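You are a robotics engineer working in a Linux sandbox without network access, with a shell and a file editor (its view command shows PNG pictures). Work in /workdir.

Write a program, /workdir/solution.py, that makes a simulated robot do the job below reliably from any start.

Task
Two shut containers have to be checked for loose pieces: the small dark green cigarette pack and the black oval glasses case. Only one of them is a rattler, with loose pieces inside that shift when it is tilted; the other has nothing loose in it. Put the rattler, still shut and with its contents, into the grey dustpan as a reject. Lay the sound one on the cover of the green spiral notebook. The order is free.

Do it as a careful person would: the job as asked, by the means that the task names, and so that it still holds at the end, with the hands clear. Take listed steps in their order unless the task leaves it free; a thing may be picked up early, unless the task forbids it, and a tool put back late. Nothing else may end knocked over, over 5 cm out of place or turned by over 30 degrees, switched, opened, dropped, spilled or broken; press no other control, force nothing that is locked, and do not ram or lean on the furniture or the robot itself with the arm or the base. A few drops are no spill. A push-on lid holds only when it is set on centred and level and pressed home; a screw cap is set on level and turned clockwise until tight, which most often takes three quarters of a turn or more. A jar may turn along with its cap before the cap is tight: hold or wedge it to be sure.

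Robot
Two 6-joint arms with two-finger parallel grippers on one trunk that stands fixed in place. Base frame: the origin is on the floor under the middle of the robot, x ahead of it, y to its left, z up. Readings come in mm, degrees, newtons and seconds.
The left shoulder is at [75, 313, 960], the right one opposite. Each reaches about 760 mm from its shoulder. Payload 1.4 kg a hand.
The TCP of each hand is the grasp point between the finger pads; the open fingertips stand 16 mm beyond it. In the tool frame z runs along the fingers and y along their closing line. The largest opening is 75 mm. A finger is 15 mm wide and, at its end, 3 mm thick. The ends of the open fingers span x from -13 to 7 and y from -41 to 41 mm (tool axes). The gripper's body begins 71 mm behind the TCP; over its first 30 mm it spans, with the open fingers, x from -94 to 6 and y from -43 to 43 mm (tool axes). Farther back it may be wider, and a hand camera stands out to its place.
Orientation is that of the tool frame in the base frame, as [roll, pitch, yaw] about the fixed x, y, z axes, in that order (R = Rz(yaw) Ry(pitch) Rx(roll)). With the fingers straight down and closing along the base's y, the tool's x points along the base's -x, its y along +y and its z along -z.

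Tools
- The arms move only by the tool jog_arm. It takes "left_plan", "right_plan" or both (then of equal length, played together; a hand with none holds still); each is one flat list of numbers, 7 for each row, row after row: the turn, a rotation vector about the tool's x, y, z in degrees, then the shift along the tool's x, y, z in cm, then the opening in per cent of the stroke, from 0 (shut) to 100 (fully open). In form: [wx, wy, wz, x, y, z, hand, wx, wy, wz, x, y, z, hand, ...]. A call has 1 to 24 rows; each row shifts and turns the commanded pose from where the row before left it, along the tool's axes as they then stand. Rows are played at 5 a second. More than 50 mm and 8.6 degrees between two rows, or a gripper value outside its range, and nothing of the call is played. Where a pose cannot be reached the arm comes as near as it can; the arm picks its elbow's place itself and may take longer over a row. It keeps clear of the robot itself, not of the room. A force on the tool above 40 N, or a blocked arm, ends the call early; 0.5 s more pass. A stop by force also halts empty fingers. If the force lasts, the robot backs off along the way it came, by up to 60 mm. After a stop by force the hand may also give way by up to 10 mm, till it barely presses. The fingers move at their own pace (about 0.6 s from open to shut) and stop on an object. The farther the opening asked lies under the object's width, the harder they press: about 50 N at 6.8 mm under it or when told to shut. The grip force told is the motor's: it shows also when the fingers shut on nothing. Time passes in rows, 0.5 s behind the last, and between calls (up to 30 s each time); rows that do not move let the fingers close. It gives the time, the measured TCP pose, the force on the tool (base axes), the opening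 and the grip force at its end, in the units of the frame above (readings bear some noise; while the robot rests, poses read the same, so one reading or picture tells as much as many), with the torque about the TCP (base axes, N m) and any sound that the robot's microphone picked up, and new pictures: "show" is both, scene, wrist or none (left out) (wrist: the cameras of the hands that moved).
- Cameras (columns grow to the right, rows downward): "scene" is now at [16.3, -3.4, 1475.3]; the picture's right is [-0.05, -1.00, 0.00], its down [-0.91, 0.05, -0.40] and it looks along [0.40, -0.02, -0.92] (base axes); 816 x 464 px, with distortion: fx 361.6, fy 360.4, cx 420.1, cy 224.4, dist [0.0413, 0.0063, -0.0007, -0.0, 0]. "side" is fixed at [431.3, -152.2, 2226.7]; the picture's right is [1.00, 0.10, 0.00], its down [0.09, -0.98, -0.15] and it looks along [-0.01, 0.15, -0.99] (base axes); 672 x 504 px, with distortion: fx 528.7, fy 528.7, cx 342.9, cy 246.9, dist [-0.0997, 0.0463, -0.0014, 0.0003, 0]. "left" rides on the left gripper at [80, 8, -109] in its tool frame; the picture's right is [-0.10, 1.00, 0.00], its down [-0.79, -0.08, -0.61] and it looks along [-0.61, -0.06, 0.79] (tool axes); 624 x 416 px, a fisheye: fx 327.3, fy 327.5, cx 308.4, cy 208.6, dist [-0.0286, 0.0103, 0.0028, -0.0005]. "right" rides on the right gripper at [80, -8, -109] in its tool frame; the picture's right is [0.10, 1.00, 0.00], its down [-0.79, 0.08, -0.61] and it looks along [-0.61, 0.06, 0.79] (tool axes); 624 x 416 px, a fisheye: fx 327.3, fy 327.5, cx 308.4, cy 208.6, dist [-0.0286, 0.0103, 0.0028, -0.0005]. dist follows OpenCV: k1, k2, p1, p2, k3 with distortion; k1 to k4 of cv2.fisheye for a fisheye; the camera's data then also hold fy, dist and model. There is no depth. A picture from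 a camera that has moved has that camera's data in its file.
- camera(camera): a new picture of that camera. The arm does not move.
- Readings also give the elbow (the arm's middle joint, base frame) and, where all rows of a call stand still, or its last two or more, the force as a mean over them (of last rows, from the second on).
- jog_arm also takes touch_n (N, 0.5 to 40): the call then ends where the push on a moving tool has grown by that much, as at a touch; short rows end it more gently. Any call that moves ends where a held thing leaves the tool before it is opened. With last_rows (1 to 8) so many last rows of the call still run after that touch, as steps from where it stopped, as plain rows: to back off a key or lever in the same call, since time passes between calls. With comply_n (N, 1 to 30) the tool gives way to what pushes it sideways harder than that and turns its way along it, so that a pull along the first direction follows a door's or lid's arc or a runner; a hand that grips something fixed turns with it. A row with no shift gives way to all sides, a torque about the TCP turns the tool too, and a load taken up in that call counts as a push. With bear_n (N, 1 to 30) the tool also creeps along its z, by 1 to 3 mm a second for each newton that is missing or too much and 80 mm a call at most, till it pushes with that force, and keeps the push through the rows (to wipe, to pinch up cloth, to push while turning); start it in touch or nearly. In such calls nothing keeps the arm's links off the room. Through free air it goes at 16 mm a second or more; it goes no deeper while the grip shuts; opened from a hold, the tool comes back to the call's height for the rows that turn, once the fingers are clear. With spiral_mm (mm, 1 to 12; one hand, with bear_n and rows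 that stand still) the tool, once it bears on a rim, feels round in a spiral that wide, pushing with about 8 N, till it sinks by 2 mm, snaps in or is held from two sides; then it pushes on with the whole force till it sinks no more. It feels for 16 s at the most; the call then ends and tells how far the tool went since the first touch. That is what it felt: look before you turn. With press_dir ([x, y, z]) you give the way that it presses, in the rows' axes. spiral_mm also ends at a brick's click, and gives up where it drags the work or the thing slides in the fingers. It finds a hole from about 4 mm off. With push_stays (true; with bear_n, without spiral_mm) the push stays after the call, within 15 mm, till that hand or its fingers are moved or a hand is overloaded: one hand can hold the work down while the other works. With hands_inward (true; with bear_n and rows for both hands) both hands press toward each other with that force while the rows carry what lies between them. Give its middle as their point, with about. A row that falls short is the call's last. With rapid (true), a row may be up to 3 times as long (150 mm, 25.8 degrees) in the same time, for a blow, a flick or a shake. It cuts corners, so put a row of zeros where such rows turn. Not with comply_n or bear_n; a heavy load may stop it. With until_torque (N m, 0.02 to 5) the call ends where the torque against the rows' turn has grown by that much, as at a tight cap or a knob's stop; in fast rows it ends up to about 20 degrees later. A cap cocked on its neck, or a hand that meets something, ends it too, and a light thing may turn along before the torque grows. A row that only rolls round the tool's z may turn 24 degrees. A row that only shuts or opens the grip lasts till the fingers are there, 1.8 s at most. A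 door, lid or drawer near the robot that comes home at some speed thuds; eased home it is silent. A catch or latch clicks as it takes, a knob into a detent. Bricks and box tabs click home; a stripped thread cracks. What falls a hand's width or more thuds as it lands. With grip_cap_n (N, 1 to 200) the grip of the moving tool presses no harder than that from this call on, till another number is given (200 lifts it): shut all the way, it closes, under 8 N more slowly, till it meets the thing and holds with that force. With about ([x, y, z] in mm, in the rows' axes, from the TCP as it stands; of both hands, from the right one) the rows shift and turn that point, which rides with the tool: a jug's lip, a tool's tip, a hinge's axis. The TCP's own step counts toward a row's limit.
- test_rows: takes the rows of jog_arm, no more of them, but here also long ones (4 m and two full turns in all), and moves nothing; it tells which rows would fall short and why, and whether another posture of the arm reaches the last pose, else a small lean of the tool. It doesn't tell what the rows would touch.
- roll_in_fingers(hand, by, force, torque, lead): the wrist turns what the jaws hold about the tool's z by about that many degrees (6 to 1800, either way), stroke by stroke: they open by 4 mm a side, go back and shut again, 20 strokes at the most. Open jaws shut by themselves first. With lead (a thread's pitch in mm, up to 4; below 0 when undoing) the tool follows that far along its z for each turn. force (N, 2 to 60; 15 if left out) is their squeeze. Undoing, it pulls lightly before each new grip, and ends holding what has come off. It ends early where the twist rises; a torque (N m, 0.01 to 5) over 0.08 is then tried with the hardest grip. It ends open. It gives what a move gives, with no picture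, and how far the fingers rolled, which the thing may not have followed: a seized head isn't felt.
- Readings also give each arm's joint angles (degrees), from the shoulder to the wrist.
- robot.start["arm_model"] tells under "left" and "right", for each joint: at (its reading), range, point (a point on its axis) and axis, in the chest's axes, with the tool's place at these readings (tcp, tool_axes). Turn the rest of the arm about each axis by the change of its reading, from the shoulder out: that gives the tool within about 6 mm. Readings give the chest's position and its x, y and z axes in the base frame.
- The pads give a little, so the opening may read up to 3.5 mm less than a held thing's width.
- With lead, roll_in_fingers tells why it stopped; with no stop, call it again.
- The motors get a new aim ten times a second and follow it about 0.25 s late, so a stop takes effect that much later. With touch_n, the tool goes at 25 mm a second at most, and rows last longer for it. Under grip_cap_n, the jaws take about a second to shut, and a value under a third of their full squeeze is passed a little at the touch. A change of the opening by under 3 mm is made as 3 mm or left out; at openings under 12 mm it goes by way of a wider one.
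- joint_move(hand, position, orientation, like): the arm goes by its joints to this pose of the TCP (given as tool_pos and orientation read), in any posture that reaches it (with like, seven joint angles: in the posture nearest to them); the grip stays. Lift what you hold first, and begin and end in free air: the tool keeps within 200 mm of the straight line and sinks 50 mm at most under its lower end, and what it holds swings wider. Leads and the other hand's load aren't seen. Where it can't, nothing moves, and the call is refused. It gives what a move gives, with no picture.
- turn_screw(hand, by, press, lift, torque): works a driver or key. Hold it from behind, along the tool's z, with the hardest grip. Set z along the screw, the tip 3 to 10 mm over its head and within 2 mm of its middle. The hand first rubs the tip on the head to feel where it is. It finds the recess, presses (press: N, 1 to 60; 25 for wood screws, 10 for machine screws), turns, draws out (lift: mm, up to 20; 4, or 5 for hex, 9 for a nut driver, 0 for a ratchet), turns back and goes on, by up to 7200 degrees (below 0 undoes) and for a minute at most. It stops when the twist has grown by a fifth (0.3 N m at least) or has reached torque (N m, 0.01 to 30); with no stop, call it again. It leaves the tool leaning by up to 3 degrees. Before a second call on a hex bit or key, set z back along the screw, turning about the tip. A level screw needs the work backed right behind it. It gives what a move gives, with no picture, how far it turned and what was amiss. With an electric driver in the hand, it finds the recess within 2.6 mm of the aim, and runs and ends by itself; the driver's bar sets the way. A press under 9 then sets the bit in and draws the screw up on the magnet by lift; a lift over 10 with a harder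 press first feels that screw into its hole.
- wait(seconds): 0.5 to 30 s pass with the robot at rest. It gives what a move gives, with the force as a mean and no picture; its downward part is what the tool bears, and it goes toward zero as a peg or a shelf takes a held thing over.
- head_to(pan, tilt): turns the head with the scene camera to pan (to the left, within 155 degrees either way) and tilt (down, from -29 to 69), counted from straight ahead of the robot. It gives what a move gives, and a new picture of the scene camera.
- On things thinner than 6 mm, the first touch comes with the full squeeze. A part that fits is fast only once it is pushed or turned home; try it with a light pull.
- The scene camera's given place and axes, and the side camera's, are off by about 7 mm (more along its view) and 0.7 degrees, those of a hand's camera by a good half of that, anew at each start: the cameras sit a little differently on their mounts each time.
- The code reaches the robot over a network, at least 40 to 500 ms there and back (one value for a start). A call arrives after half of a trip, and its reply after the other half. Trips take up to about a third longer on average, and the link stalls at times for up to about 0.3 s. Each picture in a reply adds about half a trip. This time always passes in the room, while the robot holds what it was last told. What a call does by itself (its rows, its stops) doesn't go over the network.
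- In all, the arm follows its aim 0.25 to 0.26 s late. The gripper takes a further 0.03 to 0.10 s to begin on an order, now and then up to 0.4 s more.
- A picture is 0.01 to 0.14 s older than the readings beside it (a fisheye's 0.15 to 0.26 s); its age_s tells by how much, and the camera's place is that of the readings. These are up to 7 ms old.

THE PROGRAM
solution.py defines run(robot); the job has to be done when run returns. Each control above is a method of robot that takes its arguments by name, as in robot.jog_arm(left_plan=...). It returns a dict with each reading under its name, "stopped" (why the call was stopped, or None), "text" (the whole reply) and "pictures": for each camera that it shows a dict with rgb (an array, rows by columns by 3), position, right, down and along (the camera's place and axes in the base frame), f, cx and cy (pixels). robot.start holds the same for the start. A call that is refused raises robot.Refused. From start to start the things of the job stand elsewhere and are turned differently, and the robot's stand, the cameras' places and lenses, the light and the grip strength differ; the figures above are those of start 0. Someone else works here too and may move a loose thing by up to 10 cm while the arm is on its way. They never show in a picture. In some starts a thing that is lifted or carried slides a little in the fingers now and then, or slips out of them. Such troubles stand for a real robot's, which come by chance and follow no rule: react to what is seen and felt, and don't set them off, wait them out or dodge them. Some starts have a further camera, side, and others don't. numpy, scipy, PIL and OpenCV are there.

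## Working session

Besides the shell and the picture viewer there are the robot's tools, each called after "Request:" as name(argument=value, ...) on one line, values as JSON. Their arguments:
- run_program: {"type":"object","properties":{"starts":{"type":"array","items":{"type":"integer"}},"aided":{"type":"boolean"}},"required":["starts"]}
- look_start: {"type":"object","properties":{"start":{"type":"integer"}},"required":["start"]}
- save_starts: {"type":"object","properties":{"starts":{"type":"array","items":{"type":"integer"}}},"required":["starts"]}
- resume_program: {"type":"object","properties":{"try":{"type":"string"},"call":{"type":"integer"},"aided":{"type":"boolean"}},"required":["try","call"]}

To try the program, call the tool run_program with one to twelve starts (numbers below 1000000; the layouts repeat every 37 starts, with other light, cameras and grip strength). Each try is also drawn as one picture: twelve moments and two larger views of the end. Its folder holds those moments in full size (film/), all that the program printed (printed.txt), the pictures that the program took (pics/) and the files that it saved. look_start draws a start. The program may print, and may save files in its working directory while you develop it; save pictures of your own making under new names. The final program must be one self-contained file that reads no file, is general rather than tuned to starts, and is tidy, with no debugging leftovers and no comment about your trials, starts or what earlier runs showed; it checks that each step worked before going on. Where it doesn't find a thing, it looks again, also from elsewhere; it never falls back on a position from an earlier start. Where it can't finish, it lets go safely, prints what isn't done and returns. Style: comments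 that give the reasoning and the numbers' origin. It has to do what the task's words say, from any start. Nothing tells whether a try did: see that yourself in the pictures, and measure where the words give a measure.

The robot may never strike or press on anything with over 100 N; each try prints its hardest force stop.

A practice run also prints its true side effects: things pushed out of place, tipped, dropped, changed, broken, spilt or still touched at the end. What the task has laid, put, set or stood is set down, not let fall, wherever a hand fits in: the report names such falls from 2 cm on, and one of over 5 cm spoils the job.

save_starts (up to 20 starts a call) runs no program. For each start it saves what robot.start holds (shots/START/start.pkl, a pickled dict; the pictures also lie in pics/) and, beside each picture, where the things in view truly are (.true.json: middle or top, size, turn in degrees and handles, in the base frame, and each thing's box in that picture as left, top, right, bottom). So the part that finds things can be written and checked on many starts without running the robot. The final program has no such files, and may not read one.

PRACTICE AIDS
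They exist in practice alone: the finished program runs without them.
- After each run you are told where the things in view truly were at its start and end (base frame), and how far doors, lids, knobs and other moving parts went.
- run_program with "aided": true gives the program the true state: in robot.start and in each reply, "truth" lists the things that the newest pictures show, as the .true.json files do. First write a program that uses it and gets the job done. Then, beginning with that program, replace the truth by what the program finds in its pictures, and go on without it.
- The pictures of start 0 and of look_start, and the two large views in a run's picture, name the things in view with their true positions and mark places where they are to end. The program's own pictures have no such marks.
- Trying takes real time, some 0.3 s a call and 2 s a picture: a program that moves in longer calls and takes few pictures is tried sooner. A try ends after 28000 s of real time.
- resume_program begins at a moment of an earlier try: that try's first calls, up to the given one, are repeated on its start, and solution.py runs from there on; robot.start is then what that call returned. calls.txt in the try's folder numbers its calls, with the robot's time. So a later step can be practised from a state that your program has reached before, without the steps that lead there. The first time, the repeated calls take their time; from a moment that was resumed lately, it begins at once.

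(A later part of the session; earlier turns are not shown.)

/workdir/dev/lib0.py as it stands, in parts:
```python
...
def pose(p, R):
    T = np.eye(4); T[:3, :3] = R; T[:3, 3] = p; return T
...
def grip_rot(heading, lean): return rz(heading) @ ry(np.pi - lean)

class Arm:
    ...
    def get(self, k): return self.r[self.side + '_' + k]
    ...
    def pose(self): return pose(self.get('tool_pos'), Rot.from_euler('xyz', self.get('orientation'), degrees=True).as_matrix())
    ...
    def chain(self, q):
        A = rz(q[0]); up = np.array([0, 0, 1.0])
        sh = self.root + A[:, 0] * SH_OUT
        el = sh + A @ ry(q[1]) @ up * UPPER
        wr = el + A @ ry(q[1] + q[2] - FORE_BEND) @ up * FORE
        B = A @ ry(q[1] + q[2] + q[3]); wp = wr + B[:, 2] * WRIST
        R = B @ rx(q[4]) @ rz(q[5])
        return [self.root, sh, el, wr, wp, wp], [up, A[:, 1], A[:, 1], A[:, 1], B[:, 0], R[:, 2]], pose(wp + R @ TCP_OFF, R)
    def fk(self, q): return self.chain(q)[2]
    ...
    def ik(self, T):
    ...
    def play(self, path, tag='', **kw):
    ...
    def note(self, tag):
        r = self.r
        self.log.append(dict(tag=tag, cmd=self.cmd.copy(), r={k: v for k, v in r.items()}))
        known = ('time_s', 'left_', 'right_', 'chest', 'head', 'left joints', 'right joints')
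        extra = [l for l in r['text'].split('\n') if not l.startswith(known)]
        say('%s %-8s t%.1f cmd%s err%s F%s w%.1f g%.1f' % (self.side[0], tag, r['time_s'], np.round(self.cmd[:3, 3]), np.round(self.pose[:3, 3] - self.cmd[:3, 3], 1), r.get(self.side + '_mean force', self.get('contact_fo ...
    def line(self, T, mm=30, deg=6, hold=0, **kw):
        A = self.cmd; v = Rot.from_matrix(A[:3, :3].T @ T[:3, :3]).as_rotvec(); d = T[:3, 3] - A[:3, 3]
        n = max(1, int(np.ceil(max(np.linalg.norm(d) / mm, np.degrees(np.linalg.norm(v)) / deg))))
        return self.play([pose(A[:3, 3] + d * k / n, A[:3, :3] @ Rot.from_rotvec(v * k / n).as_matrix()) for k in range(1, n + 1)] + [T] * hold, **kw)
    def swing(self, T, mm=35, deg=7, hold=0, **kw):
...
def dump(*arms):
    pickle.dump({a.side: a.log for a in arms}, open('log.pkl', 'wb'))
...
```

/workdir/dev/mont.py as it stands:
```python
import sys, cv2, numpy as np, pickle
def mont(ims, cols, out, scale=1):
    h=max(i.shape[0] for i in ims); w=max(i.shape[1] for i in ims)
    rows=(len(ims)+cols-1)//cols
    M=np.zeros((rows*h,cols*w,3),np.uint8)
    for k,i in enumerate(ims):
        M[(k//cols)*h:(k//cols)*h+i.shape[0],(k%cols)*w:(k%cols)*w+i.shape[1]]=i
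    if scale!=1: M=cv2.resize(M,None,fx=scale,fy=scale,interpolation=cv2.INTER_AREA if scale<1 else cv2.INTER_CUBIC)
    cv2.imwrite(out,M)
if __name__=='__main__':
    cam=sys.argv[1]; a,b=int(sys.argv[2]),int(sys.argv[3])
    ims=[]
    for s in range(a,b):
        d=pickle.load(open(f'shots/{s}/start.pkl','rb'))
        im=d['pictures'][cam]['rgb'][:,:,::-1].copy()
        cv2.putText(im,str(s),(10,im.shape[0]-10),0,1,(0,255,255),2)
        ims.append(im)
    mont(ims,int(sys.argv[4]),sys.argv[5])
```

```bash
cd /workdir; python3 - <<'E'
import pickle
log=pickle.load(open('runs/005_start12/log.pkl','rb'))
base=set(log['left'][2]['r'])
for e in log['left']:
    r=e['r']; ex={k:v for k,v in r.items() if k not in base and k not in('truth',)}
    if ex: print(e['tag'],ex)
for e in log['left']:
    if e['tag'] in('touch','shake0'): print(e['r']['text'][:600]); print('...',e['r']['text'][-300:])
E
python3 - <<'E'
import sys; sys.path.insert(0,'/workdir/dev')
from mont import *
mont([cv2.imread(f'/workdir/runs/005_start12/pics/{n}.png') for n in ['005_left','007_left','021_left','062_left','063_left','078_left','106_left','117_right','119_right']],3,'/workdir/dev/m1.png')
E
```

```text
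touch {'stopped in row 2 (left hand)': "the force on the tool changed by as much as was asked; the commanded pose now lies on the row's line, as far along as the tool got"}
touch {'stopped in row 10 (left hand)': "the force on the tool changed by as much as was asked; the commanded pose now lies on the row's line, as far along as the tool got"}
pic {'taken': ''}
time_s: 72.8
left_tool_pos: [400.8, 297.7, 950.5]
left_orientation: [-180.0, 19.2, -179.8]
left_contact_force: [3.4, -1.7, 0.7]
left_moment: [0.02, 0.02, 0.03]
left_width: 46.0
left_grasp_force: 6.3
left_joint angles: [0.4, 7.1, 0.0, 103.5, 50.2, 90.2, 0.6]
left_elbow: [112.9, 300.1, 1222.1]
right_tool_pos: [145.0, -566.9, 1003.5]
right_orientation: [-179.8, 1.7, 108.0]
right_contact_force: [0.8, -0.8, 0.0]
right_moment: [0.03, 0.04, 0.02]
right_width: 74.9
right_grasp_force: 0.1
right_joint angles: [-72.1, 10.0, 0.0, 88.0, 80.2, 90.2, -0.2]
right_elbow: [80.1, -362.8, 1220.1]
left joints allo
... rce: 0.1
right_joint angles: [-72.1, 10.0, 0.0, 88.0, 80.2, 90.2, -0.2]
right_elbow: [80.1, -362.8, 1220.1]
left joints allow a turn about the tool's z of: [120.0, -120.0]
chest position: [-0.2, -0.0, 959.9]
chest axes: [[1.0, 0.0, 0.0], [0.0, 1.0, 0.0], [0.0, 0.0, 1.0]]
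head pan, tilt: [10.0, 55.0]
time_s: 81.5
left_tool_pos: [559.8, 356.1, 803.5]
left_orientation: [179.7, 9.8, 115.2]
left_contact_force: [0.4, 0.0, -1.2]
left_moment: [0.0, -0.01, -0.02]
left_width: 46.0
left_grasp_force: 6.4
left_joint angles: [-4.7, 61.9, 0.0, 50.0, 64.3, 80.9, -69.2]
left_elbow: [312.1, 321.0, 1085.0]
right_tool_pos: [144.8, -566.9, 1003.4]
right_orientation: [-179.8, 1.7, 108.0]
right_contact_force: [-0.4, -0.4, -0.3]
right_moment: [-0.01, 0.01, -0.02]
right_width: 74.9
right_grasp_force: 0.2
right_joint angles: [-72.2, 10.0, 0.0, 88.0, 80.2, 90.2, -0.2]
right_elbow: [80.1, -362.8, 1220.1]
left joints
... .0, -40.0]
chest position: [-0.2, -0.0, 959.9]
chest axes: [[1.0, 0.0, 0.0], [0.0, 1.0, 0.0], [0.0, 0.0, 1.0]]
head pan, tilt: [10.0, 55.0]
stopped in row 2 (left hand): the force on the tool changed by as much as was asked; the commanded pose now lies on the row's line, as far along as the tool got
time_s: 154.0
left_tool_pos: [399.9, 300.2, 948.0]
left_orientation: [-179.5, 18.6, -179.8]
left_contact_force: [4.0, 0.5, 0.6]
left_moment: [-0.02, 0.03, 0.0]
left_width: 61.2
left_grasp_force: 16.3
left_joint angles: [-0.3, 7.5, 0.0, 103.5, 50.4, 89.5, -0.1]
left_elbow: [115.0, 300.1, 1222.0]
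right_tool_pos: [144.7, -567.0, 1003.5]
right_orientation: [-179.8, 1.7, 108.0]
right_contact_force: [0.1, -0.6, -0.3]
right_moment: [0.01, 0.0, 0.01]
right_width: 74.9
right_grasp_force: 0.0
right_joint angles: [-72.2, 10.0, 0.0, 88.0, 80.2, 90.2, -0.2]
right_elbow: [80.1, -362.8, 1220.1]
left joints a
... rce: 0.0
right_joint angles: [-72.2, 10.0, 0.0, 88.0, 80.2, 90.2, -0.2]
right_elbow: [80.1, -362.8, 1220.1]
left joints allow a turn about the tool's z of: [120.0, -120.0]
chest position: [-0.2, -0.0, 959.9]
chest axes: [[1.0, 0.0, 0.0], [0.0, 1.0, 0.0], [0.0, 0.0, 1.0]]
head pan, tilt: [10.0, 55.0]
time_s: 164.4
left_tool_pos: [352.0, 254.0, 765.5]
left_orientation: [180.0, 0.0, -106.5]
left_contact_force: [1.4, 0.0, 1.0]
left_moment: [0.05, 0.08, -0.05]
left_width: 61.2
left_grasp_force: 15.6
left_joint angles: [0.7, 26.7, 0.0, 125.9, 27.4, 90.0, 74.2]
left_elbow: [198.8, 298.0, 1196.2]
right_tool_pos: [144.8, -567.3, 1003.6]
right_orientation: [-179.8, 1.7, 107.9]
right_contact_force: [1.5, 0.2, 0.8]
right_moment: [-0.01, 0.03, -0.03]
right_width: 74.9
right_grasp_force: 0.1
right_joint angles: [-72.2, 10.0, 0.0, 88.0, 80.2, 90.2, -0.2]
right_elbow: [80.1, -362.8, 1220.1]
left joints a
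... 0, -40.0]
chest position: [-0.2, -0.0, 959.9]
chest axes: [[1.0, 0.0, 0.0], [0.0, 1.0, 0.0], [0.0, 0.0, 1.0]]
head pan, tilt: [10.0, 55.0]
stopped in row 10 (left hand): the force on the tool changed by as much as was asked; the commanded pose now lies on the row's line, as far along as the tool got
```

View /workdir/dev/m1.png

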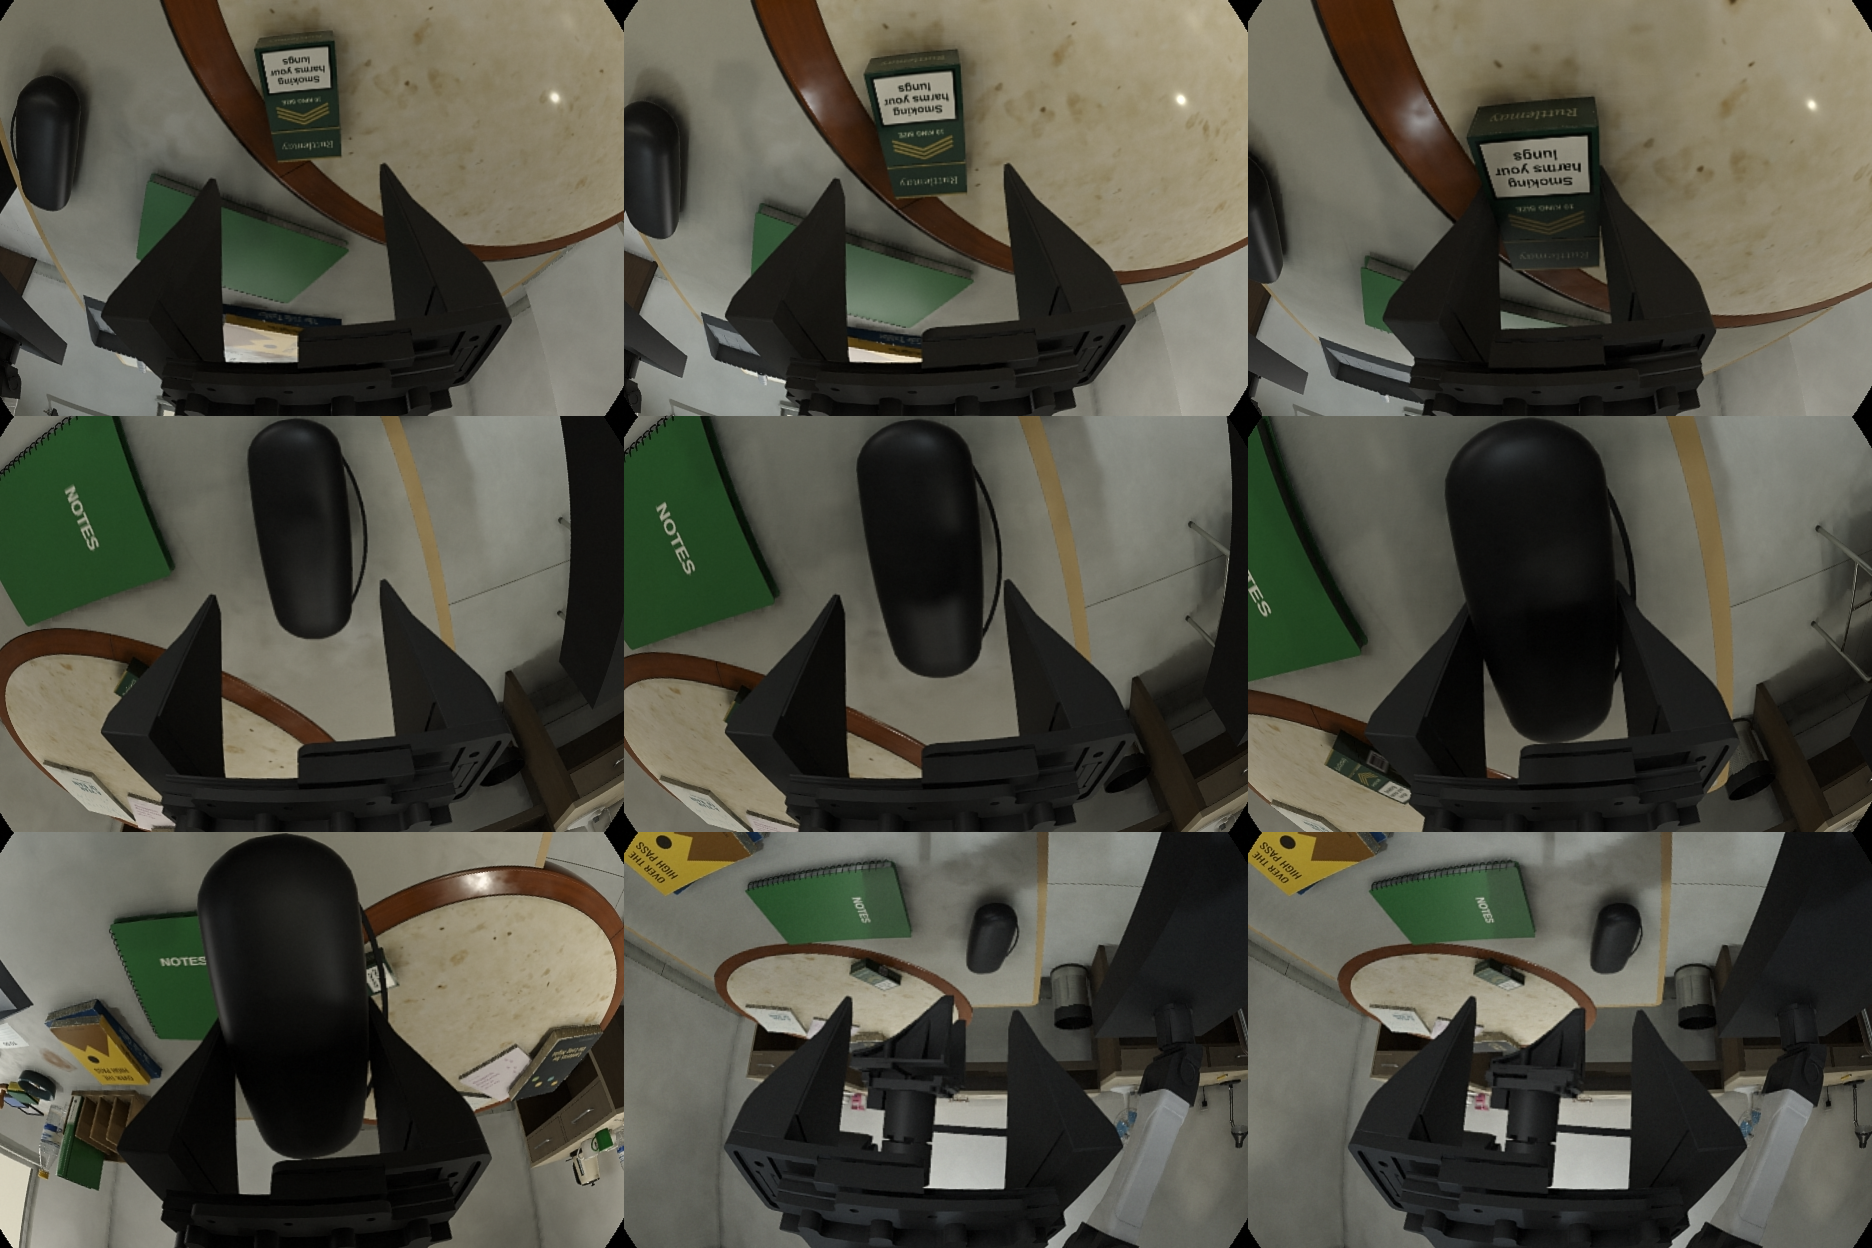

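View /workdir/runs/005_start12/film.png

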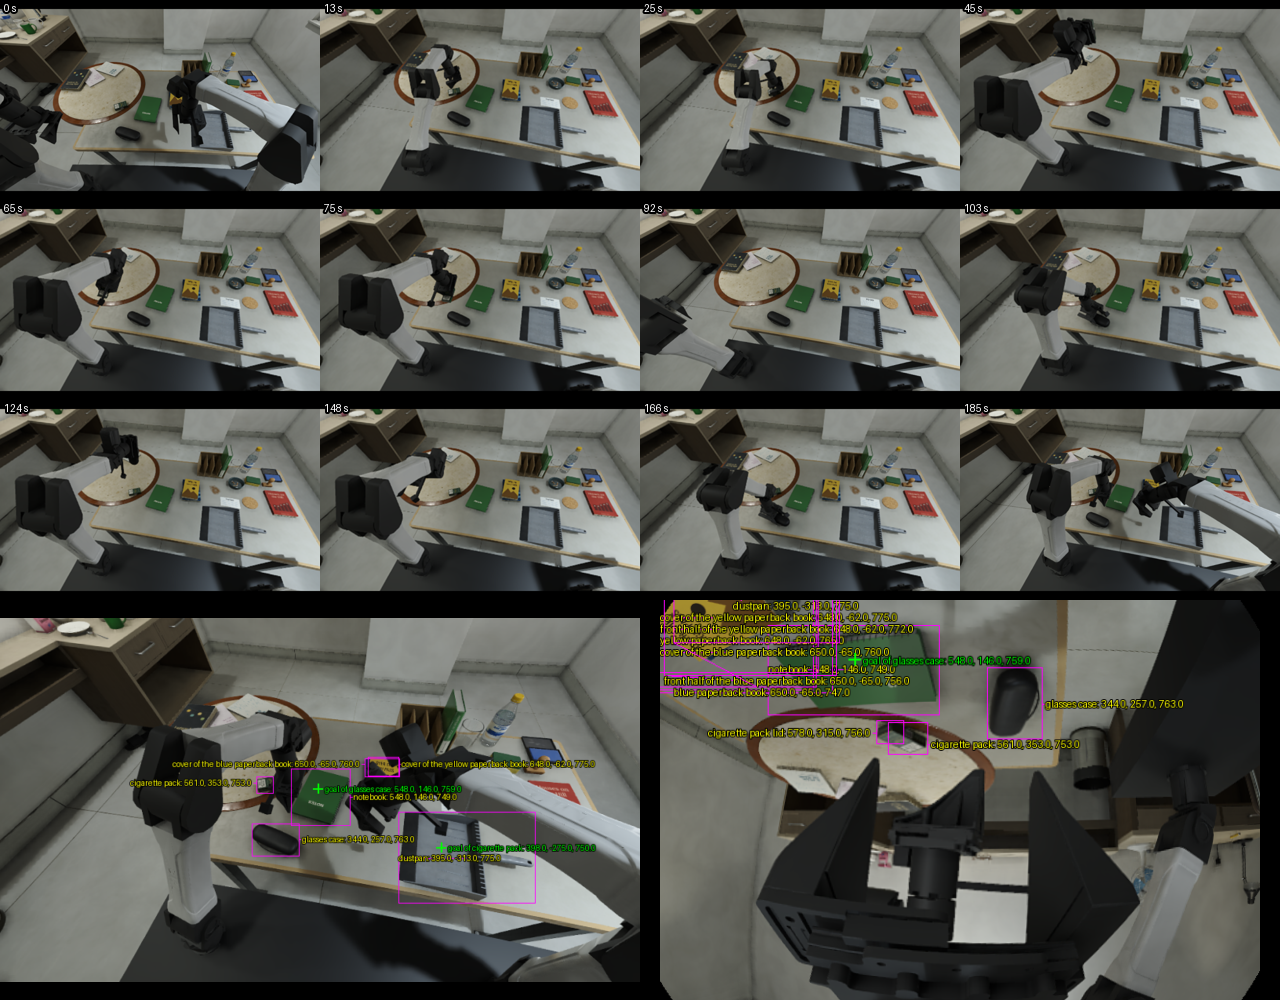

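```bash
cd /workdir; python3 - <<'E'
import pickle,collections
log=pickle.load(open('runs/005_start12/log.pkl','rb'))
c=collections.Counter(l.split(':')[0] for e in log['left'] for l in e['r']['text'].split('\n'))
print(c)
for e in log['left']:
    if e['tag'].startswith(('j3','j4','home','after')): print(e['tag'],e['r']['left_moment'],end='; ')
E
sed -n '17,22p;62,68p' runs/005_start12/calls.txt | tr '\n' ';'; grep -n -e home runs/005_start12/trace.txt
```

```text
Counter({'time_s': 88, 'left_tool_pos': 88, 'left_orientation': 88, 'left_contact_force': 88, 'left_moment': 88, 'left_width': 88, 'left_grasp_force': 88, 'left_joint angles': 88, 'left_elbow': 88, 'right_tool_pos': 88, 'right_orientation': 88, 'right_contact_force': 88, 'right_moment': 88, 'right_width': 88, 'right_grasp_force': 88, 'right_joint angles': 88, 'right_elbow': 88, "left joints allow a turn about the tool's z of": 88, 'chest position': 88, 'chest axes': 88, 'head pan, tilt': 88, 'left_mean force': 74, 'right_mean force': 74, 'stopped in row 2 (left hand)': 1, 'stopped in row 10 (left hand)': 1, 'taken': 1})
home [-0.05, -0.03, -0.1]; j3 -15 [0.01, 0.07, -0.02]; j3 -30 [-0.02, 0.07, 0.01]; j3 -45 [-0.01, 0.06, -0.01]; j3 -60 [-0.01, 0.04, -0.02]; j3 -80 [-0.06, 0.07, -0.01]; j3 -40 [0.0, -0.02, 0.0]; j3 0 [0.01, -0.03, -0.02]; j3 25 [0.04, -0.04, 0.02]; j3 0 [-0.02, 0.03, -0.01]; j4 20 [0.03, 0.02, 0.01]; j4 40 [0.08, 0.03, -0.01]; j4 60 [0.06, -0.02, 0.04]; j4 80 [0.04, -0.03, 0.01]; j4 0 [0.02, -0.04, 0.03]; j4 -40 [-0.07, -0.01, 0.01]; j4 -80 [-0.12, -0.01, -0.03]; j4 0 [0.03, 0.04, 0.01]; after [0.04, 0.01, 0.03]; home [0.04, -0.04, 0.05]; j3 -15 [0.0, 0.04, -0.01]; j3 -30 [0.02, 0.01, 0.01]; j3 -45 [0.06, 0.09, 0.03]; j3 -60 [0.02, 0.04, -0.01]; j3 -80 [0.0, -0.01, 0.03]; j3 -40 [-0.02, -0.04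, 0.02]; j3 0 [-0.02, -0.07, 0.01]; j3 25 [0.01, -0.05, 0.04]; j3 0 [-0.02, 0.03, 0.01]; j4 20 [0.03, -0.01, 0.0]; j4 40 [0.06, 0.0, 0.02]; j4 60 [0.06, 0.01, 0.03]; j4 80 [0.06, 0.01, 0.05]; j4 0 [-0.01, 0.0, 0.01]; j4 -40 [-0.03, -0.04, -0.03]; j4 -80 [-0.06, 0.05, -0.05]; j4 0 [-0.01, 0.05, 0.0]; after [0.06, -0.03, 0.01]; 17 32.1 s jog_arm;18 33.8 s jog_arm;19 36.8 s jog_arm;20 38.4 s jog_arm;21 40.0 s jog_arm;22 41.6 s jog_arm;62 114.5 s jog_arm;63 117.8 s jog_arm;64 119.3 s jog_arm;65 120.9 s jog_arm;66 122.5 s jog_arm;67 124.2 s jog_arm;68 125.8 s jog_arm;19:l home     t36.8 cmd[400. 300. 950.] err[ 0.6 -1.3 -1.1] F[3.67, 0.85, 0.54] w46.0 g6.8 
63:l home     t117.8 cmd[400. 300. 950.] err[-2.7  0.5 -3.3] F[-0.46, -0.73, -3.77] w61.2 g16.4 
```

```bash
cd /workdir; cat > dev/e4.py <<'E'
def run(robot):
    L = Arm(robot, 'left'); L.grip = 0
    try:
        H = pose([400, 300, 950], grip_rot(0, np.radians(20))); L.cmd = H
        q0 = L.ik(H); q0[5] = np.pi / 2; q0[3] += np.radians(15)
        L.swing(L.fk(q0), hold=2, tag='turn')
        for deg, rapid in ((8, False), (24, True)):
            for a in (40, -40, 60, -60, 80, -80, 80, -80, 0):
                q = q0.copy(); q[4] += np.radians(a)
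                L.swing(L.fk(q), hold=2, deg=deg, mm=140 if rapid else 45, rapid=rapid, tag='w%d/%d' % (a, deg))
        L.swing(H, tag='home')
        q = L.ik(H); q[3] -= np.radians(70); V = L.fk(q); L.swing(V, tag='flat')
        for amp, hold in ((70, 1), (70, 2), (140, 1), (140, 2)):
            P = []
            for s in (1, 0, 1, 0, 1, 0): P += [pose(V[:3, 3] - [0, 0, amp * s], V[:3, :3])] * hold
            L.play(P, rapid=True, tag='vert%d/%d' % (amp, hold))
        L.line(V, hold=2, show='wrist')
    finally:
        dump(L)
E
cat dev/lib0.py dev/e4.py > solution.py
```

```text
(no output)
```

Request:
resume_program(try="005_start12", call=19, aided=true)

```text
start 12: the program ran to its end; ended at 113 s after 26 calls; force stops 0; side effects: cigarette pack is still touched; cigarette pack does not stay where it was left; picture: runs/006_start12/film.png
truly, at the start (base frame, mm): cigarette pack middle [560.0, 356.0, 753.0], turned -155.0 degrees; dustpan middle [395.0, -313.0, 775.0], turned 85.0 degrees; glasses case middle [351.0, 252.0, 763.0], turned -106.0 degrees; notebook middle [548.0, 146.0, 749.0], turned 81.0 degrees; cover of the yellow paperback book middle [648.0, -62.0, 775.0], turned to -0.0 degrees (shut 0.0, open 180.0); front half of the yellow paperback book middle [648.0, -62.0, 772.0], turned to -0.0 degrees (shut 0.0, open 180.0); yellow paperback book middle [648.0, -62.0, 765.0], turned -94.0 degrees; cover of the blue paperback book middle [650.0, -65.0, 760.0], turned to -0.0 degrees (shut 0.0, open 180.0)
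truly, at the end (base frame, mm): cigarette pack middle [616.0, 302.0, 1146.0], turned -89.0 degrees; dustpan middle [395.0, -313.0, 775.0], turned 85.0 degrees; glasses case middle [351.0, 252.0, 763.0], turned -106.0 degrees; notebook middle [548.0, 146.0, 749.0], turned 81.0 degrees; cigarette pack lid middle [622.0, 301.0, 1187.0], turned to -0.0 degrees (shut 0.0, open 150.0)
truly, parts that move: cover of the yellow paperback book turns from 0 (shut) to 180 (open) degrees: -0 at the start, -0 to -0 on the way, -0 at the end; front half of the yellow paperback book turns from 0 (shut) to 180 (open) degrees: -0 at the start, -0 to -0 on the way, -0 at the end; cover of the blue paperback book turns from 0 (shut) to 180 (open) degrees: -0 at the start, -0 to -0 on the way, -0 at the end; cigarette pack lid turns from 0 (shut) to 150 (open) degrees: -0 at the start, -0 to 0.1 on the way, -0 at the end; front half of the blue paperback book turns from 0 (shut) to 180 (open) degrees: -0 at the start, -0 to -0 on the way, -0 at the end
```

```bash
cd /workdir; d=$(ls -d runs/* | tail -1); echo $d; cut -c1-260 $d/trace.txt | sed 's/  */ /g'
```

```text
runs/006_start12
l turn t40.6 cmd[380. 344. 951.] err[ 2.1 0.3 -1.3] F[1.04, 0.02, 0.07] w46.0 g6.9 
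l w40/8 t42.8 cmd[379. 227. 962.] err[-0.3 2.2 -3. ] F[-0.45, -0.17, -0.65] w46.0 g6.5 
l w-40/8 t46.0 cmd[ 374. 441. 1018.] err[-0.8 0.2 -3. ] F[-0.02, -0.26, -1.09] w46.0 g6.6 
l w60/8 t49.6 cmd[376. 178. 996.] err[-1. 1.2 -3.5] F[1.85, 0.97, -0.19] w46.0 g6.3 
l w-60/8 t53.8 cmd[ 370. 466. 1072.] err[ 0.8 -1. -0.6] F[-2.74, 0.94, -1.42] w46.0 g6.4 
l w80/8 t58.4 cmd[ 372. 144. 1045.] err[-2.7 1. -1.9] F[0.64, 0.21, -0.28] w46.0 g6.1 
l w-80/8 t63.6 cmd[ 364. 471. 1132.] err[-0.1 -0. -2.5] F[2.37, -1.29, 0.78] w46.0 g6.1 
l w80/8 t68.8 cmd[ 372. 144. 1045.] err[ 1.1 2.2 -2.1] F[2.6, 1.29, 0.12] w46.0 g6.5 
l w-80/8 t74.0 cmd[ 364. 471. 1132.] err[ 0.7 0.9 -2.4] F[1.74, -1.1, -0.34] w46.0 g6.5 
l w0/8 t77.2 cmd[380. 344. 951.] err[1.7 1.2 0.9] F[-1.45, 0.37, -0.86] w46.0 g6.8 
l w40/24 t78.6 cmd[379. 227. 962.] err[-1.8 2.9 -1.3] F[3.63, 0.66, 1.45] w46.0 g6.9 
l w-40/24 t80.5 cmd[ 374. 441. 1018.] err[2.8 2.2 0.2] F[-2.39, 0.43, -0.68] w46.0 g6.4 
l w60/24 t82.5 cmd[376. 178. 996.] err[-2.5 7.2 -2.3] F[3.5, 0.98, 0.3] w46.0 g6.5 
l w-60/24 t84.6 cmd[ 370. 466. 1072.] err[-1.2 1.7 -0.5] F[0.53, -0.23, -0.63] w46.0 g6.7 
l w80/24 t86.8 cmd[ 372. 144. 1045.] err[-3.5 3.5 1.2] F[1.36, 1.24, 1.26] w46.0 g6.5 
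l w-80/24 t89.3 cmd[ 364. 471. 1132.] err[-3.2 -1.2 -1.1] F[1.56, -0.91, 0.67] w46.0 g6.3 
l w80/24 t91.7 cmd[ 372. 144. 1045.] err[ 0.2 -4.2 -4.9] F[4.39, 3.14, 0.86] w46.0 g6.7 
l w-80/24 t94.1 cmd[ 364. 471. 1132.] err[-1.4 -4.1 1.3] F[-3.44, 1.49, -1.49] w46.0 g6.0 
l w0/24 t95.9 cmd[380. 344. 951.] err[-1.3 -0.5 -3.2] F[3.41, -0.8, 0.11] w46.0 g6.8 
l home t99.3 cmd[400. 300. 950.] err[-2.5 -0.2 -2.3] F[1.0, -0.4, -0.1] w46.0 g6.3 
l flat t102.1 cmd[ 599. 300. 1147.] err[-1. 0.8 -7.1] F[-1.7, 0.0, -3.0] w46.0 g6.9 
l vert70/1 t103.9 cmd[ 599. 300. 1147.] err[ 3.1 -0.1 -6.7] F[-0.4, 0.2, -3.2] w46.0 g6.2 
l vert70/2 t106.9 cmd[ 599. 300. 1147.] err[ 2.2 3.7 -12.5] F[0.0, -0.2, -1.3] w46.0 g5.9 
l vert140/1 t108.7 cmd[ 599. 300. 1147.] err[4.3 7.7 1.5] F[-2.0, 1.3, 0.3] w46.0 g6.1 
l vert140/2 t111.6 cmd[ 599. 300. 1147.] err[ 1.9 -0.7 10.2] F[-1.8, 0.1, 0.4] w46.0 g6.0 
l t112.8 cmd[ 599. 300. 1147.] err[ 2.2 -1.3 9.2] F[-1.21, 0.43, 2.01] w46.0 g6.4 
```

```bash
cd /workdir
cat > dev/e5.py <<'E'
def run(robot):
    L = Arm(robot, 'left'); L.grip = 0
    try:
        H = pose([400, 300, 950], grip_rot(0, np.radians(20))); L.cmd = H
        q0 = np.radians([-50, -10, 60, 20, 0, 0]); L.swing(L.fk(q0), hold=2, tag='ear')
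        for j, amp in ((5, 100), (3, 60), (4, 30)):
            for a in (amp, -amp, amp, -amp, 0):
                q = q0.copy(); q[j] += np.radians(a)
                L.swing(L.fk(q), deg=25, mm=145, rapid=True, tag='j%d/%d' % (j, a))
        L.r = robot.wait(seconds=1); L.note('wait')
        L.swing(H, tag='home')
        L.swing(pose([450, 100, 960], grip_rot(0, np.radians(20))), tag='over')
        L.grip = 100
        L.line(L.cmd, hold=6, show='both', tag='drop')
        print(L.r['text'][-200:], [k for k in L.r if not k.startswith(('left_', 'right_'))])
    finally:
        dump(L)
E
cat dev/lib0.py dev/e5.py > solution.py
```

```text
(no output)
```

Request:
resume_program(try="005_start12", call=19, aided=true)

```text
start 12: the program ran to its end; ended at 77 s after 20 calls; force stops 0; side effects: cigarette pack was dropped, not set down; cigarette pack was let fall 19 cm into its place; picture: runs/007_start12/film.png
truly, at the start (base frame, mm): cigarette pack middle [560.0, 356.0, 753.0], turned -155.0 degrees; dustpan middle [395.0, -313.0, 775.0], turned 85.0 degrees; glasses case middle [351.0, 252.0, 763.0], turned -106.0 degrees; notebook middle [548.0, 146.0, 749.0], turned 81.0 degrees; cover of the yellow paperback book middle [648.0, -62.0, 775.0], turned to -0.0 degrees (shut 0.0, open 180.0); front half of the yellow paperback book middle [648.0, -62.0, 772.0], turned to -0.0 degrees (shut 0.0, open 180.0); yellow paperback book middle [648.0, -62.0, 765.0], turned -94.0 degrees; cover of the blue paperback book middle [650.0, -65.0, 760.0], turned to -0.0 degrees (shut 0.0, open 180.0)
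truly, at the end (base frame, mm): cigarette pack middle [455.0, 106.0, 766.0], turned -91.0 degrees; dustpan middle [395.0, -313.0, 775.0], turned 85.0 degrees; glasses case middle [351.0, 252.0, 763.0], turned -106.0 degrees; notebook middle [548.0, 146.0, 749.0], turned 81.0 degrees; cigarette pack lid middle [497.0, 105.0, 769.0], turned to 0.0 degrees (shut 0.0, open 150.0); cover of the yellow paperback book middle [648.0, -62.0, 775.0], turned to -0.0 degrees (shut 0.0, open 180.0); front half of the yellow paperback book middle [648.0, -62.0, 772.0], turned to -0.0 degrees (shut 0.0, open 180.0); yellow paperback book middle [648.0, -62.0, 765.0], turned -94.0 degrees; cover of the blue paperback book middle [650.0, -65.0, 760.0], turned to -0.0 degrees (shut 0.0, open 180.0); front half of the blue paperback book middle [650.0, -65.0, 756.0], turned to -0.0 degrees (shut 0.0, open 180.0); blue paperback book middle [650.0, -65.0, 747.0], turned -86.0 degrees
truly, parts that move: cover of the yellow paperback book turns from 0 (shut) to 180 (open) degrees: -0 at the start, -0 to -0 on the way, -0 at the end; front half of the yellow paperback book turns from 0 (shut) to 180 (open) degrees: -0 at the start, -0 to -0 on the way, -0 at the end; cover of the blue paperback book turns from 0 (shut) to 180 (open) degrees: -0 at the start, -0 to -0 on the way, -0 at the end; cigarette pack lid turns from 0 (shut) to 150 (open) degrees: 0 at the start, 0 to 0 on the way, 0 at the end; front half of the blue paperback book turns from 0 (shut) to 180 (open) degrees: -0 at the start, -0 to -0 on the way, -0 at the end
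t joints allow a turn about the tool's z of: [150.0, -90.0]
chest position: [-0.2, -0.0, 959.9]
chest axes: [[1.0, 0.0, 0.0], [0.0, 1.0, 0.0], [0.0, 0.0, 1.0]]
head pan, tilt: [10.0, 55.0]
heard: thud ['stopped', 'text', 'time_s', "left joints allow a turn about the tool's z of", 'chest position', 'chest axes', 'head pan, tilt', 'heard', 'truth', 'pictures']
```

```bash
cd /workdir; d=$(ls -d runs/* | tail -1); echo $d; cut -c1-260 $d/trace.txt | sed 's/  */ /g'
```

```text
runs/007_start12
l ear t42.0 cmd[ 294. 21. 1464.] err[ 5.2 -1.2 -4.4] F[0.29, 1.57, -3.85] w46.0 g6.8 
l j5/100 t43.6 cmd[ 316. 62. 1513.] err[ 2.3 -1.6 -3.9] F[-0.9, 2.4, -7.1] w46.0 g6.5 
l j5/-100 t46.0 cmd[ 250. 7. 1513.] err[ 0.5 -1.4 -2.9] F[0.0, -0.5, 0.8] w46.0 g6.1 
l j5/100 t48.4 cmd[ 316. 62. 1513.] err[-0. -1.3 -2.9] F[1.4, -0.3, 2.7] w46.0 g6.4 
l j5/-100 t50.8 cmd[ 250. 7. 1513.] err[ 0.2 1.2 -0.5] F[-2.8, 1.6, -8.3] w46.0 g6.7 
l j5/0 t52.5 cmd[ 294. 21. 1464.] err[ 0.7 0.2 -1. ] F[1.7, -1.2, 5.4] w46.0 g6.6 
l j3/60 t53.8 cmd[ 239. 86. 1235.] err[-0.3 0.5 1.6] F[0.7, -1.0, 2.1] w46.0 g6.6 
l j3/-60 t55.3 cmd[ 194. 140. 1652.] err[0.2 4.2 1.4] F[-1.0, -1.7, 3.1] w46.0 g6.4 
l j3/60 t56.9 cmd[ 239. 86. 1235.] err[ 1.5 -0.1 -0. ] F[1.8, 1.4, -1.1] w46.0 g6.3 
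l j3/-60 t58.6 cmd[ 194. 140. 1652.] err[1.1 1.8 4.9] F[1.4, 1.3, 2.8] w46.0 g6.4 
l j3/0 t59.9 cmd[ 294. 21. 1464.] err[-3.1 1.3 0.4] F[-2.1, 1.1, -8.7] w46.0 g6.8 
l j4/30 t61.0 cmd[ 217. -16. 1457.] err[-0.9 5.1 2.7] F[0.1, -0.1, 1.0] w46.0 g6.7 
l j4/-30 t62.4 cmd[ 344. 91. 1457.] err[-2.1 -0.6 -2.6] F[2.9, -0.2, 4.8] w46.0 g6.2 
l j4/30 t63.6 cmd[ 217. -16. 1457.] err[-1.8 2.9 2.8] F[-1.2, 1.7, -4.6] w46.0 g6.9 
l j4/-30 t64.8 cmd[ 344. 91. 1457.] err[-4.3 1.9 1. ] F[-3.0, 1.4, -7.0] w46.0 g6.5 
l j4/0 t65.9 cmd[ 294. 21. 1464.] err[-2.9 2.6 1.1] F[1.5, -2.6, 6.9] w46.0 g6.3 
l wait t67.4 cmd[ 294. 21. 1464.] err[-3.4 2.3 1.1] F[0.66, -1.19, 3.04] w46.0 g6.1 
l home t72.2 cmd[400. 300. 950.] err[ 2.2 -1.1 9. ] F[-1.3, -0.5, 0.7] w46.0 g6.3 
l over t74.2 cmd[450. 100. 960.] err[-0.6 -0.4 5.2] F[-7.3, 4.7, -2.9] w46.0 g6.2 
l drop t76.8 cmd[450. 100. 960.] err[-0.8 -0.8 5.6] F[-0.03, 0.17, -0.05] w74.9 g0.1 heard: thud
```

```bash
cd /workdir
cat > dev/e6.py <<'E'
def run(robot):
    L = Arm(robot, 'left'); L.grip = 0
    try:
        H = pose([400, 300, 950], grip_rot(0, np.radians(20))); L.cmd = H
        q0 = np.radians([0, 15, 90, 75, 0, 90]); L.swing(L.fk(q0), hold=2, tag='turn')
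        for rep in range(2):
            for a in list(range(70, -71, -10)) + list(range(-60, 70, 10)):
                q = q0.copy(); q[4] += np.radians(a)
                L.swing(L.fk(q), hold=2, deg=5.1, tag='A%d' % a)
        q0 = np.radians([0, 15, 90, 75, 80, 0]); L.swing(L.fk(q0), hold=2, tag='turn')
        for rep in range(2):
            for a in list(range(70, -71, -10)) + list(range(-60, 70, 10)):
                q = q0.copy(); q[5] += np.radians(a)
                L.swing(L.fk(q), hold=2, deg=5.1, tag='B%d' % a)
        for rep in range(2):
            for a in (80, -80):
                q = q0.copy(); q[5] += np.radians(a)
                L.swing(L.fk(q), hold=2, deg=24, mm=100, rapid=True, tag='C%d' % a)
        L.line(L.cmd, show='wrist')
    finally:
        dump(L)
E
cat dev/lib0.py dev/e6.py > solution.py
cat > dev/plot.py <<'E'
import numpy as np, cv2
COL=[(200,0,0),(0,0,220),(0,150,0),(200,0,200),(0,150,200),(120,120,0),(0,0,0),(120,120,120)]
def plot(series,title='',w=600,h=380,lines=True):
    im=np.full((h,w,3),255,np.uint8)
    X=np.concatenate([np.asarray(s[0],float) for s in series]);Y=np.concatenate([np.asarray(s[1],float) for s in series])
    x0,x1,y0,y1=X.min(),X.max()+1e-9,Y.min(),Y.max()+1e-9
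    f=lambda x,y:(int(55+(x-x0)/(x1-x0)*(w-70)),int(h-25-(y-y0)/(y1-y0)*(h-50)))
    for t in np.linspace(0,1,5):
        x=x0+t*(x1-x0);y=y0+t*(y1-y0)
        cv2.line(im,f(x,y0),f(x,y1),(225,)*3);cv2.line(im,f(x0,y),f(x1,y),(225,)*3)
        cv2.putText(im,'%.3g'%x,(f(x,y0)[0]-15,h-8),0,.4,(0,0,0));cv2.putText(im,'%.3g'%y,(2,f(x,y)[1]+4),0,.4,(0,0,0))
    for k,s in enumerate(series):
        P=[f(x,y) for x,y in zip(s[0],s[1])]
        for p in P: cv2.circle(im,p,2,COL[k%8],-1)
        if lines: cv2.polylines(im,[np.array(P)],False,COL[k%8],1,cv2.LINE_AA)
    cv2.putText(im,title,(60,15),0,.5,(0,0,0))
    return im
E
```

```text
(no output)
```

Request:
resume_program(try="005_start12", call=19)

```text
start 12: the program ran to its end; ended at 215 s after 119 calls; force stops 0; side effects: cigarette pack is still touched; picture: runs/008_start12/film.png
truly, at the start (base frame, mm): cigarette pack middle [560.0, 356.0, 753.0], turned -155.0 degrees; dustpan middle [395.0, -313.0, 775.0], turned 85.0 degrees; glasses case middle [351.0, 252.0, 763.0], turned -106.0 degrees; notebook middle [548.0, 146.0, 749.0], turned 81.0 degrees; cover of the yellow paperback book middle [648.0, -62.0, 775.0], turned to -0.0 degrees (shut 0.0, open 180.0); front half of the yellow paperback book middle [648.0, -62.0, 772.0], turned to -0.0 degrees (shut 0.0, open 180.0); yellow paperback book middle [648.0, -62.0, 765.0], turned -94.0 degrees; cover of the blue paperback book middle [650.0, -65.0, 760.0], turned to -0.0 degrees (shut 0.0, open 180.0)
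truly, at the end (base frame, mm): cigarette pack middle [404.0, 119.0, 1150.0], turned -3.0 degrees; dustpan middle [395.0, -313.0, 775.0], turned 85.0 degrees; glasses case middle [351.0, 252.0, 763.0], turned -106.0 degrees; notebook middle [548.0, 146.0, 749.0], turned 81.0 degrees; cigarette pack lid middle [411.0, 121.0, 1108.0], turned to 0.1 degrees (shut 0.0, open 150.0)
truly, parts that move: cover of the yellow paperback book turns from 0 (shut) to 180 (open) degrees: -0 at the start, -0 to -0 on the way, -0 at the end; front half of the yellow paperback book turns from 0 (shut) to 180 (open) degrees: -0 at the start, -0 to -0 on the way, -0 at the end; cover of the blue paperback book turns from 0 (shut) to 180 (open) degrees: -0 at the start, -0 to -0 on the way, -0 at the end; cigarette pack lid turns from 0 (shut) to 150 (open) degrees: 0 at the start, 0 to 0.1 on the way, 0.1 at the end; front half of the blue paperback book turns from 0 (shut) to 180 (open) degrees: -0 at the start, -0 to -0 on the way, -0 at the end
```

Request:
resume_program(try="005_start12", call=63)

```text
start 12: the program ran to its end; ended at 296 s after 119 calls; force stops 0; side effects: glasses case is still touched; cigarette pack was let fall 4 cm into its place; picture: runs/009_start12/film.png
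truly, at the start (base frame, mm): cigarette pack middle [560.0, 356.0, 753.0], turned -155.0 degrees; dustpan middle [395.0, -313.0, 775.0], turned 85.0 degrees; glasses case middle [351.0, 252.0, 763.0], turned -106.0 degrees; notebook middle [548.0, 146.0, 749.0], turned 81.0 degrees; cover of the yellow paperback book middle [648.0, -62.0, 775.0], turned to -0.0 degrees (shut 0.0, open 180.0); front half of the yellow paperback book middle [648.0, -62.0, 772.0], turned to -0.0 degrees (shut 0.0, open 180.0); yellow paperback book middle [648.0, -62.0, 765.0], turned -94.0 degrees; cover of the blue paperback book middle [650.0, -65.0, 760.0], turned to -0.0 degrees (shut 0.0, open 180.0)
truly, at the end (base frame, mm): cigarette pack middle [561.0, 353.0, 753.0], turned -155.0 degrees; dustpan middle [395.0, -313.0, 775.0], turned 85.0 degrees; glasses case middle [405.0, 127.0, 1153.0], turned -125.0 degrees; notebook middle [548.0, 146.0, 749.0], turned 81.0 degrees
truly, parts that move: cover of the yellow paperback book turns from 0 (shut) to 180 (open) degrees: -0 at the start, -0 to -0 on the way, -0 at the end; front half of the yellow paperback book turns from 0 (shut) to 180 (open) degrees: -0 at the start, -0 to -0 on the way, -0 at the end; cover of the blue paperback book turns from 0 (shut) to 180 (open) degrees: -0 at the start, -0 to -0 on the way, -0 at the end; cigarette pack lid turns from 0 (shut) to 150 (open) degrees: 0 at the start, 0 to 0 on the way, 0 at the end; front half of the blue paperback book turns from 0 (shut) to 180 (open) degrees: -0 at the start, -0 to -0 on the way, -0 at the end
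```

```bash
cd /workdir; grep -h heard runs/008*/trace.txt runs/009*/trace.txt; cat > dev/a3.py <<'E'
import sys; sys.path.insert(0,'dev')
from lib0 import *
from mont import mont
from plot import plot
class Rb: pass
ims=[]
for tag,j in (('A',4),('B',5)):
  S1=[];S2=[];S3=[]
  for run in sys.argv[1:]:
    log=pickle.load(open(f'runs/{run}/log.pkl','rb'))['left']
    rb=Rb(); rb.start=log[0]['r']; A=Arm(rb,'left'); X=[];Y=[];M=[];F=[]
    for e in log:
        if e['tag'][:1]!=tag: continue
        A.r=e['r']; qc=A.ik(e['cmd']); X.append(float(e['tag'][1:])); Y.append(np.degrees(qc[j]-A.q[j])); M.append(np.dot(A.get('moment'),A.chain(A.q)[1][j])); F.append(np.degrees(qc[3]-A.q[3]))
    S1.append((X,Y));S2.append((X,M));S3.append((X,F))
  ims+= [plot(S1,tag+' cmd-q deg'),plot(S2,tag+' moment'),plot(S3,tag+' pitch err')]
mont(ims,3,'dev/m1.png')
E
python3 dev/a3.py 008_start12 009_start12
```

```text
(no output)
```

View /workdir/dev/m1.png

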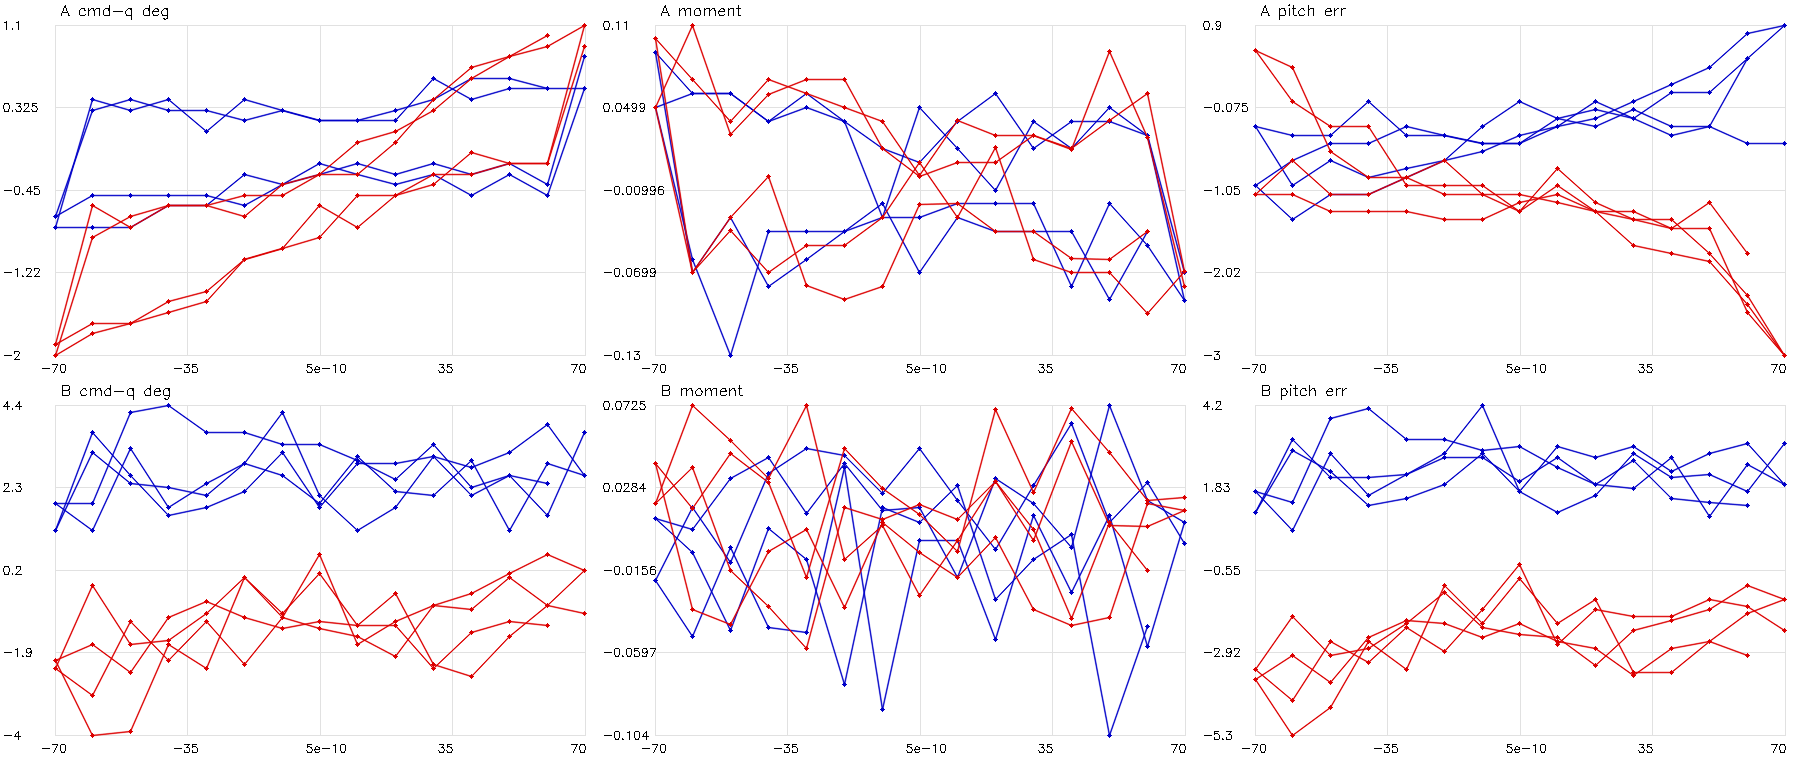

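Request:
look_start(start=1)

```text
time_s: 0.0
left_tool_pos: [261.4, 462.4, 997.0]
left_orientation: [179.7, -0.3, -179.9]
left_contact_force: [-0.9, -0.4, -0.1]
left_moment: [0.02, 0.02, 0.0]
left_width: 75.0
left_grasp_force: 0.1
left_joint angles: [-33.3, 4.9, 0.0, 95.6, 79.5, 90.4, -33.2]
left_elbow: [96.0, 322.9, 1222.8]
right_tool_pos: [297.5, -151.5, 998.0]
right_orientation: [179.3, 0.4, -179.9]
right_contact_force: [0.4, 0.3, -0.3]
right_moment: [0.01, 0.02, -0.05]
right_width: 75.0
right_grasp_force: 0.0
right_joint angles: [27.6, 9.6, 0.0, 90.0, 79.7, 89.6, 27.5]
right_elbow: [116.9, -269.9, 1219.9]
chest position: [0.1, -0.0, 959.9]
chest axes: [[1.0, 0.0, 0.0], [0.0, 1.0, 0.0], [0.0, 0.0, 1.0]]
head pan, tilt: [-16.4, 64.3]
pictures: runs/010_start1/pics/000_scene.png, runs/010_start1/pics/000_right.png, runs/010_start1/pics/000_left.png, runs/010_start1/pics/000_side.png
```

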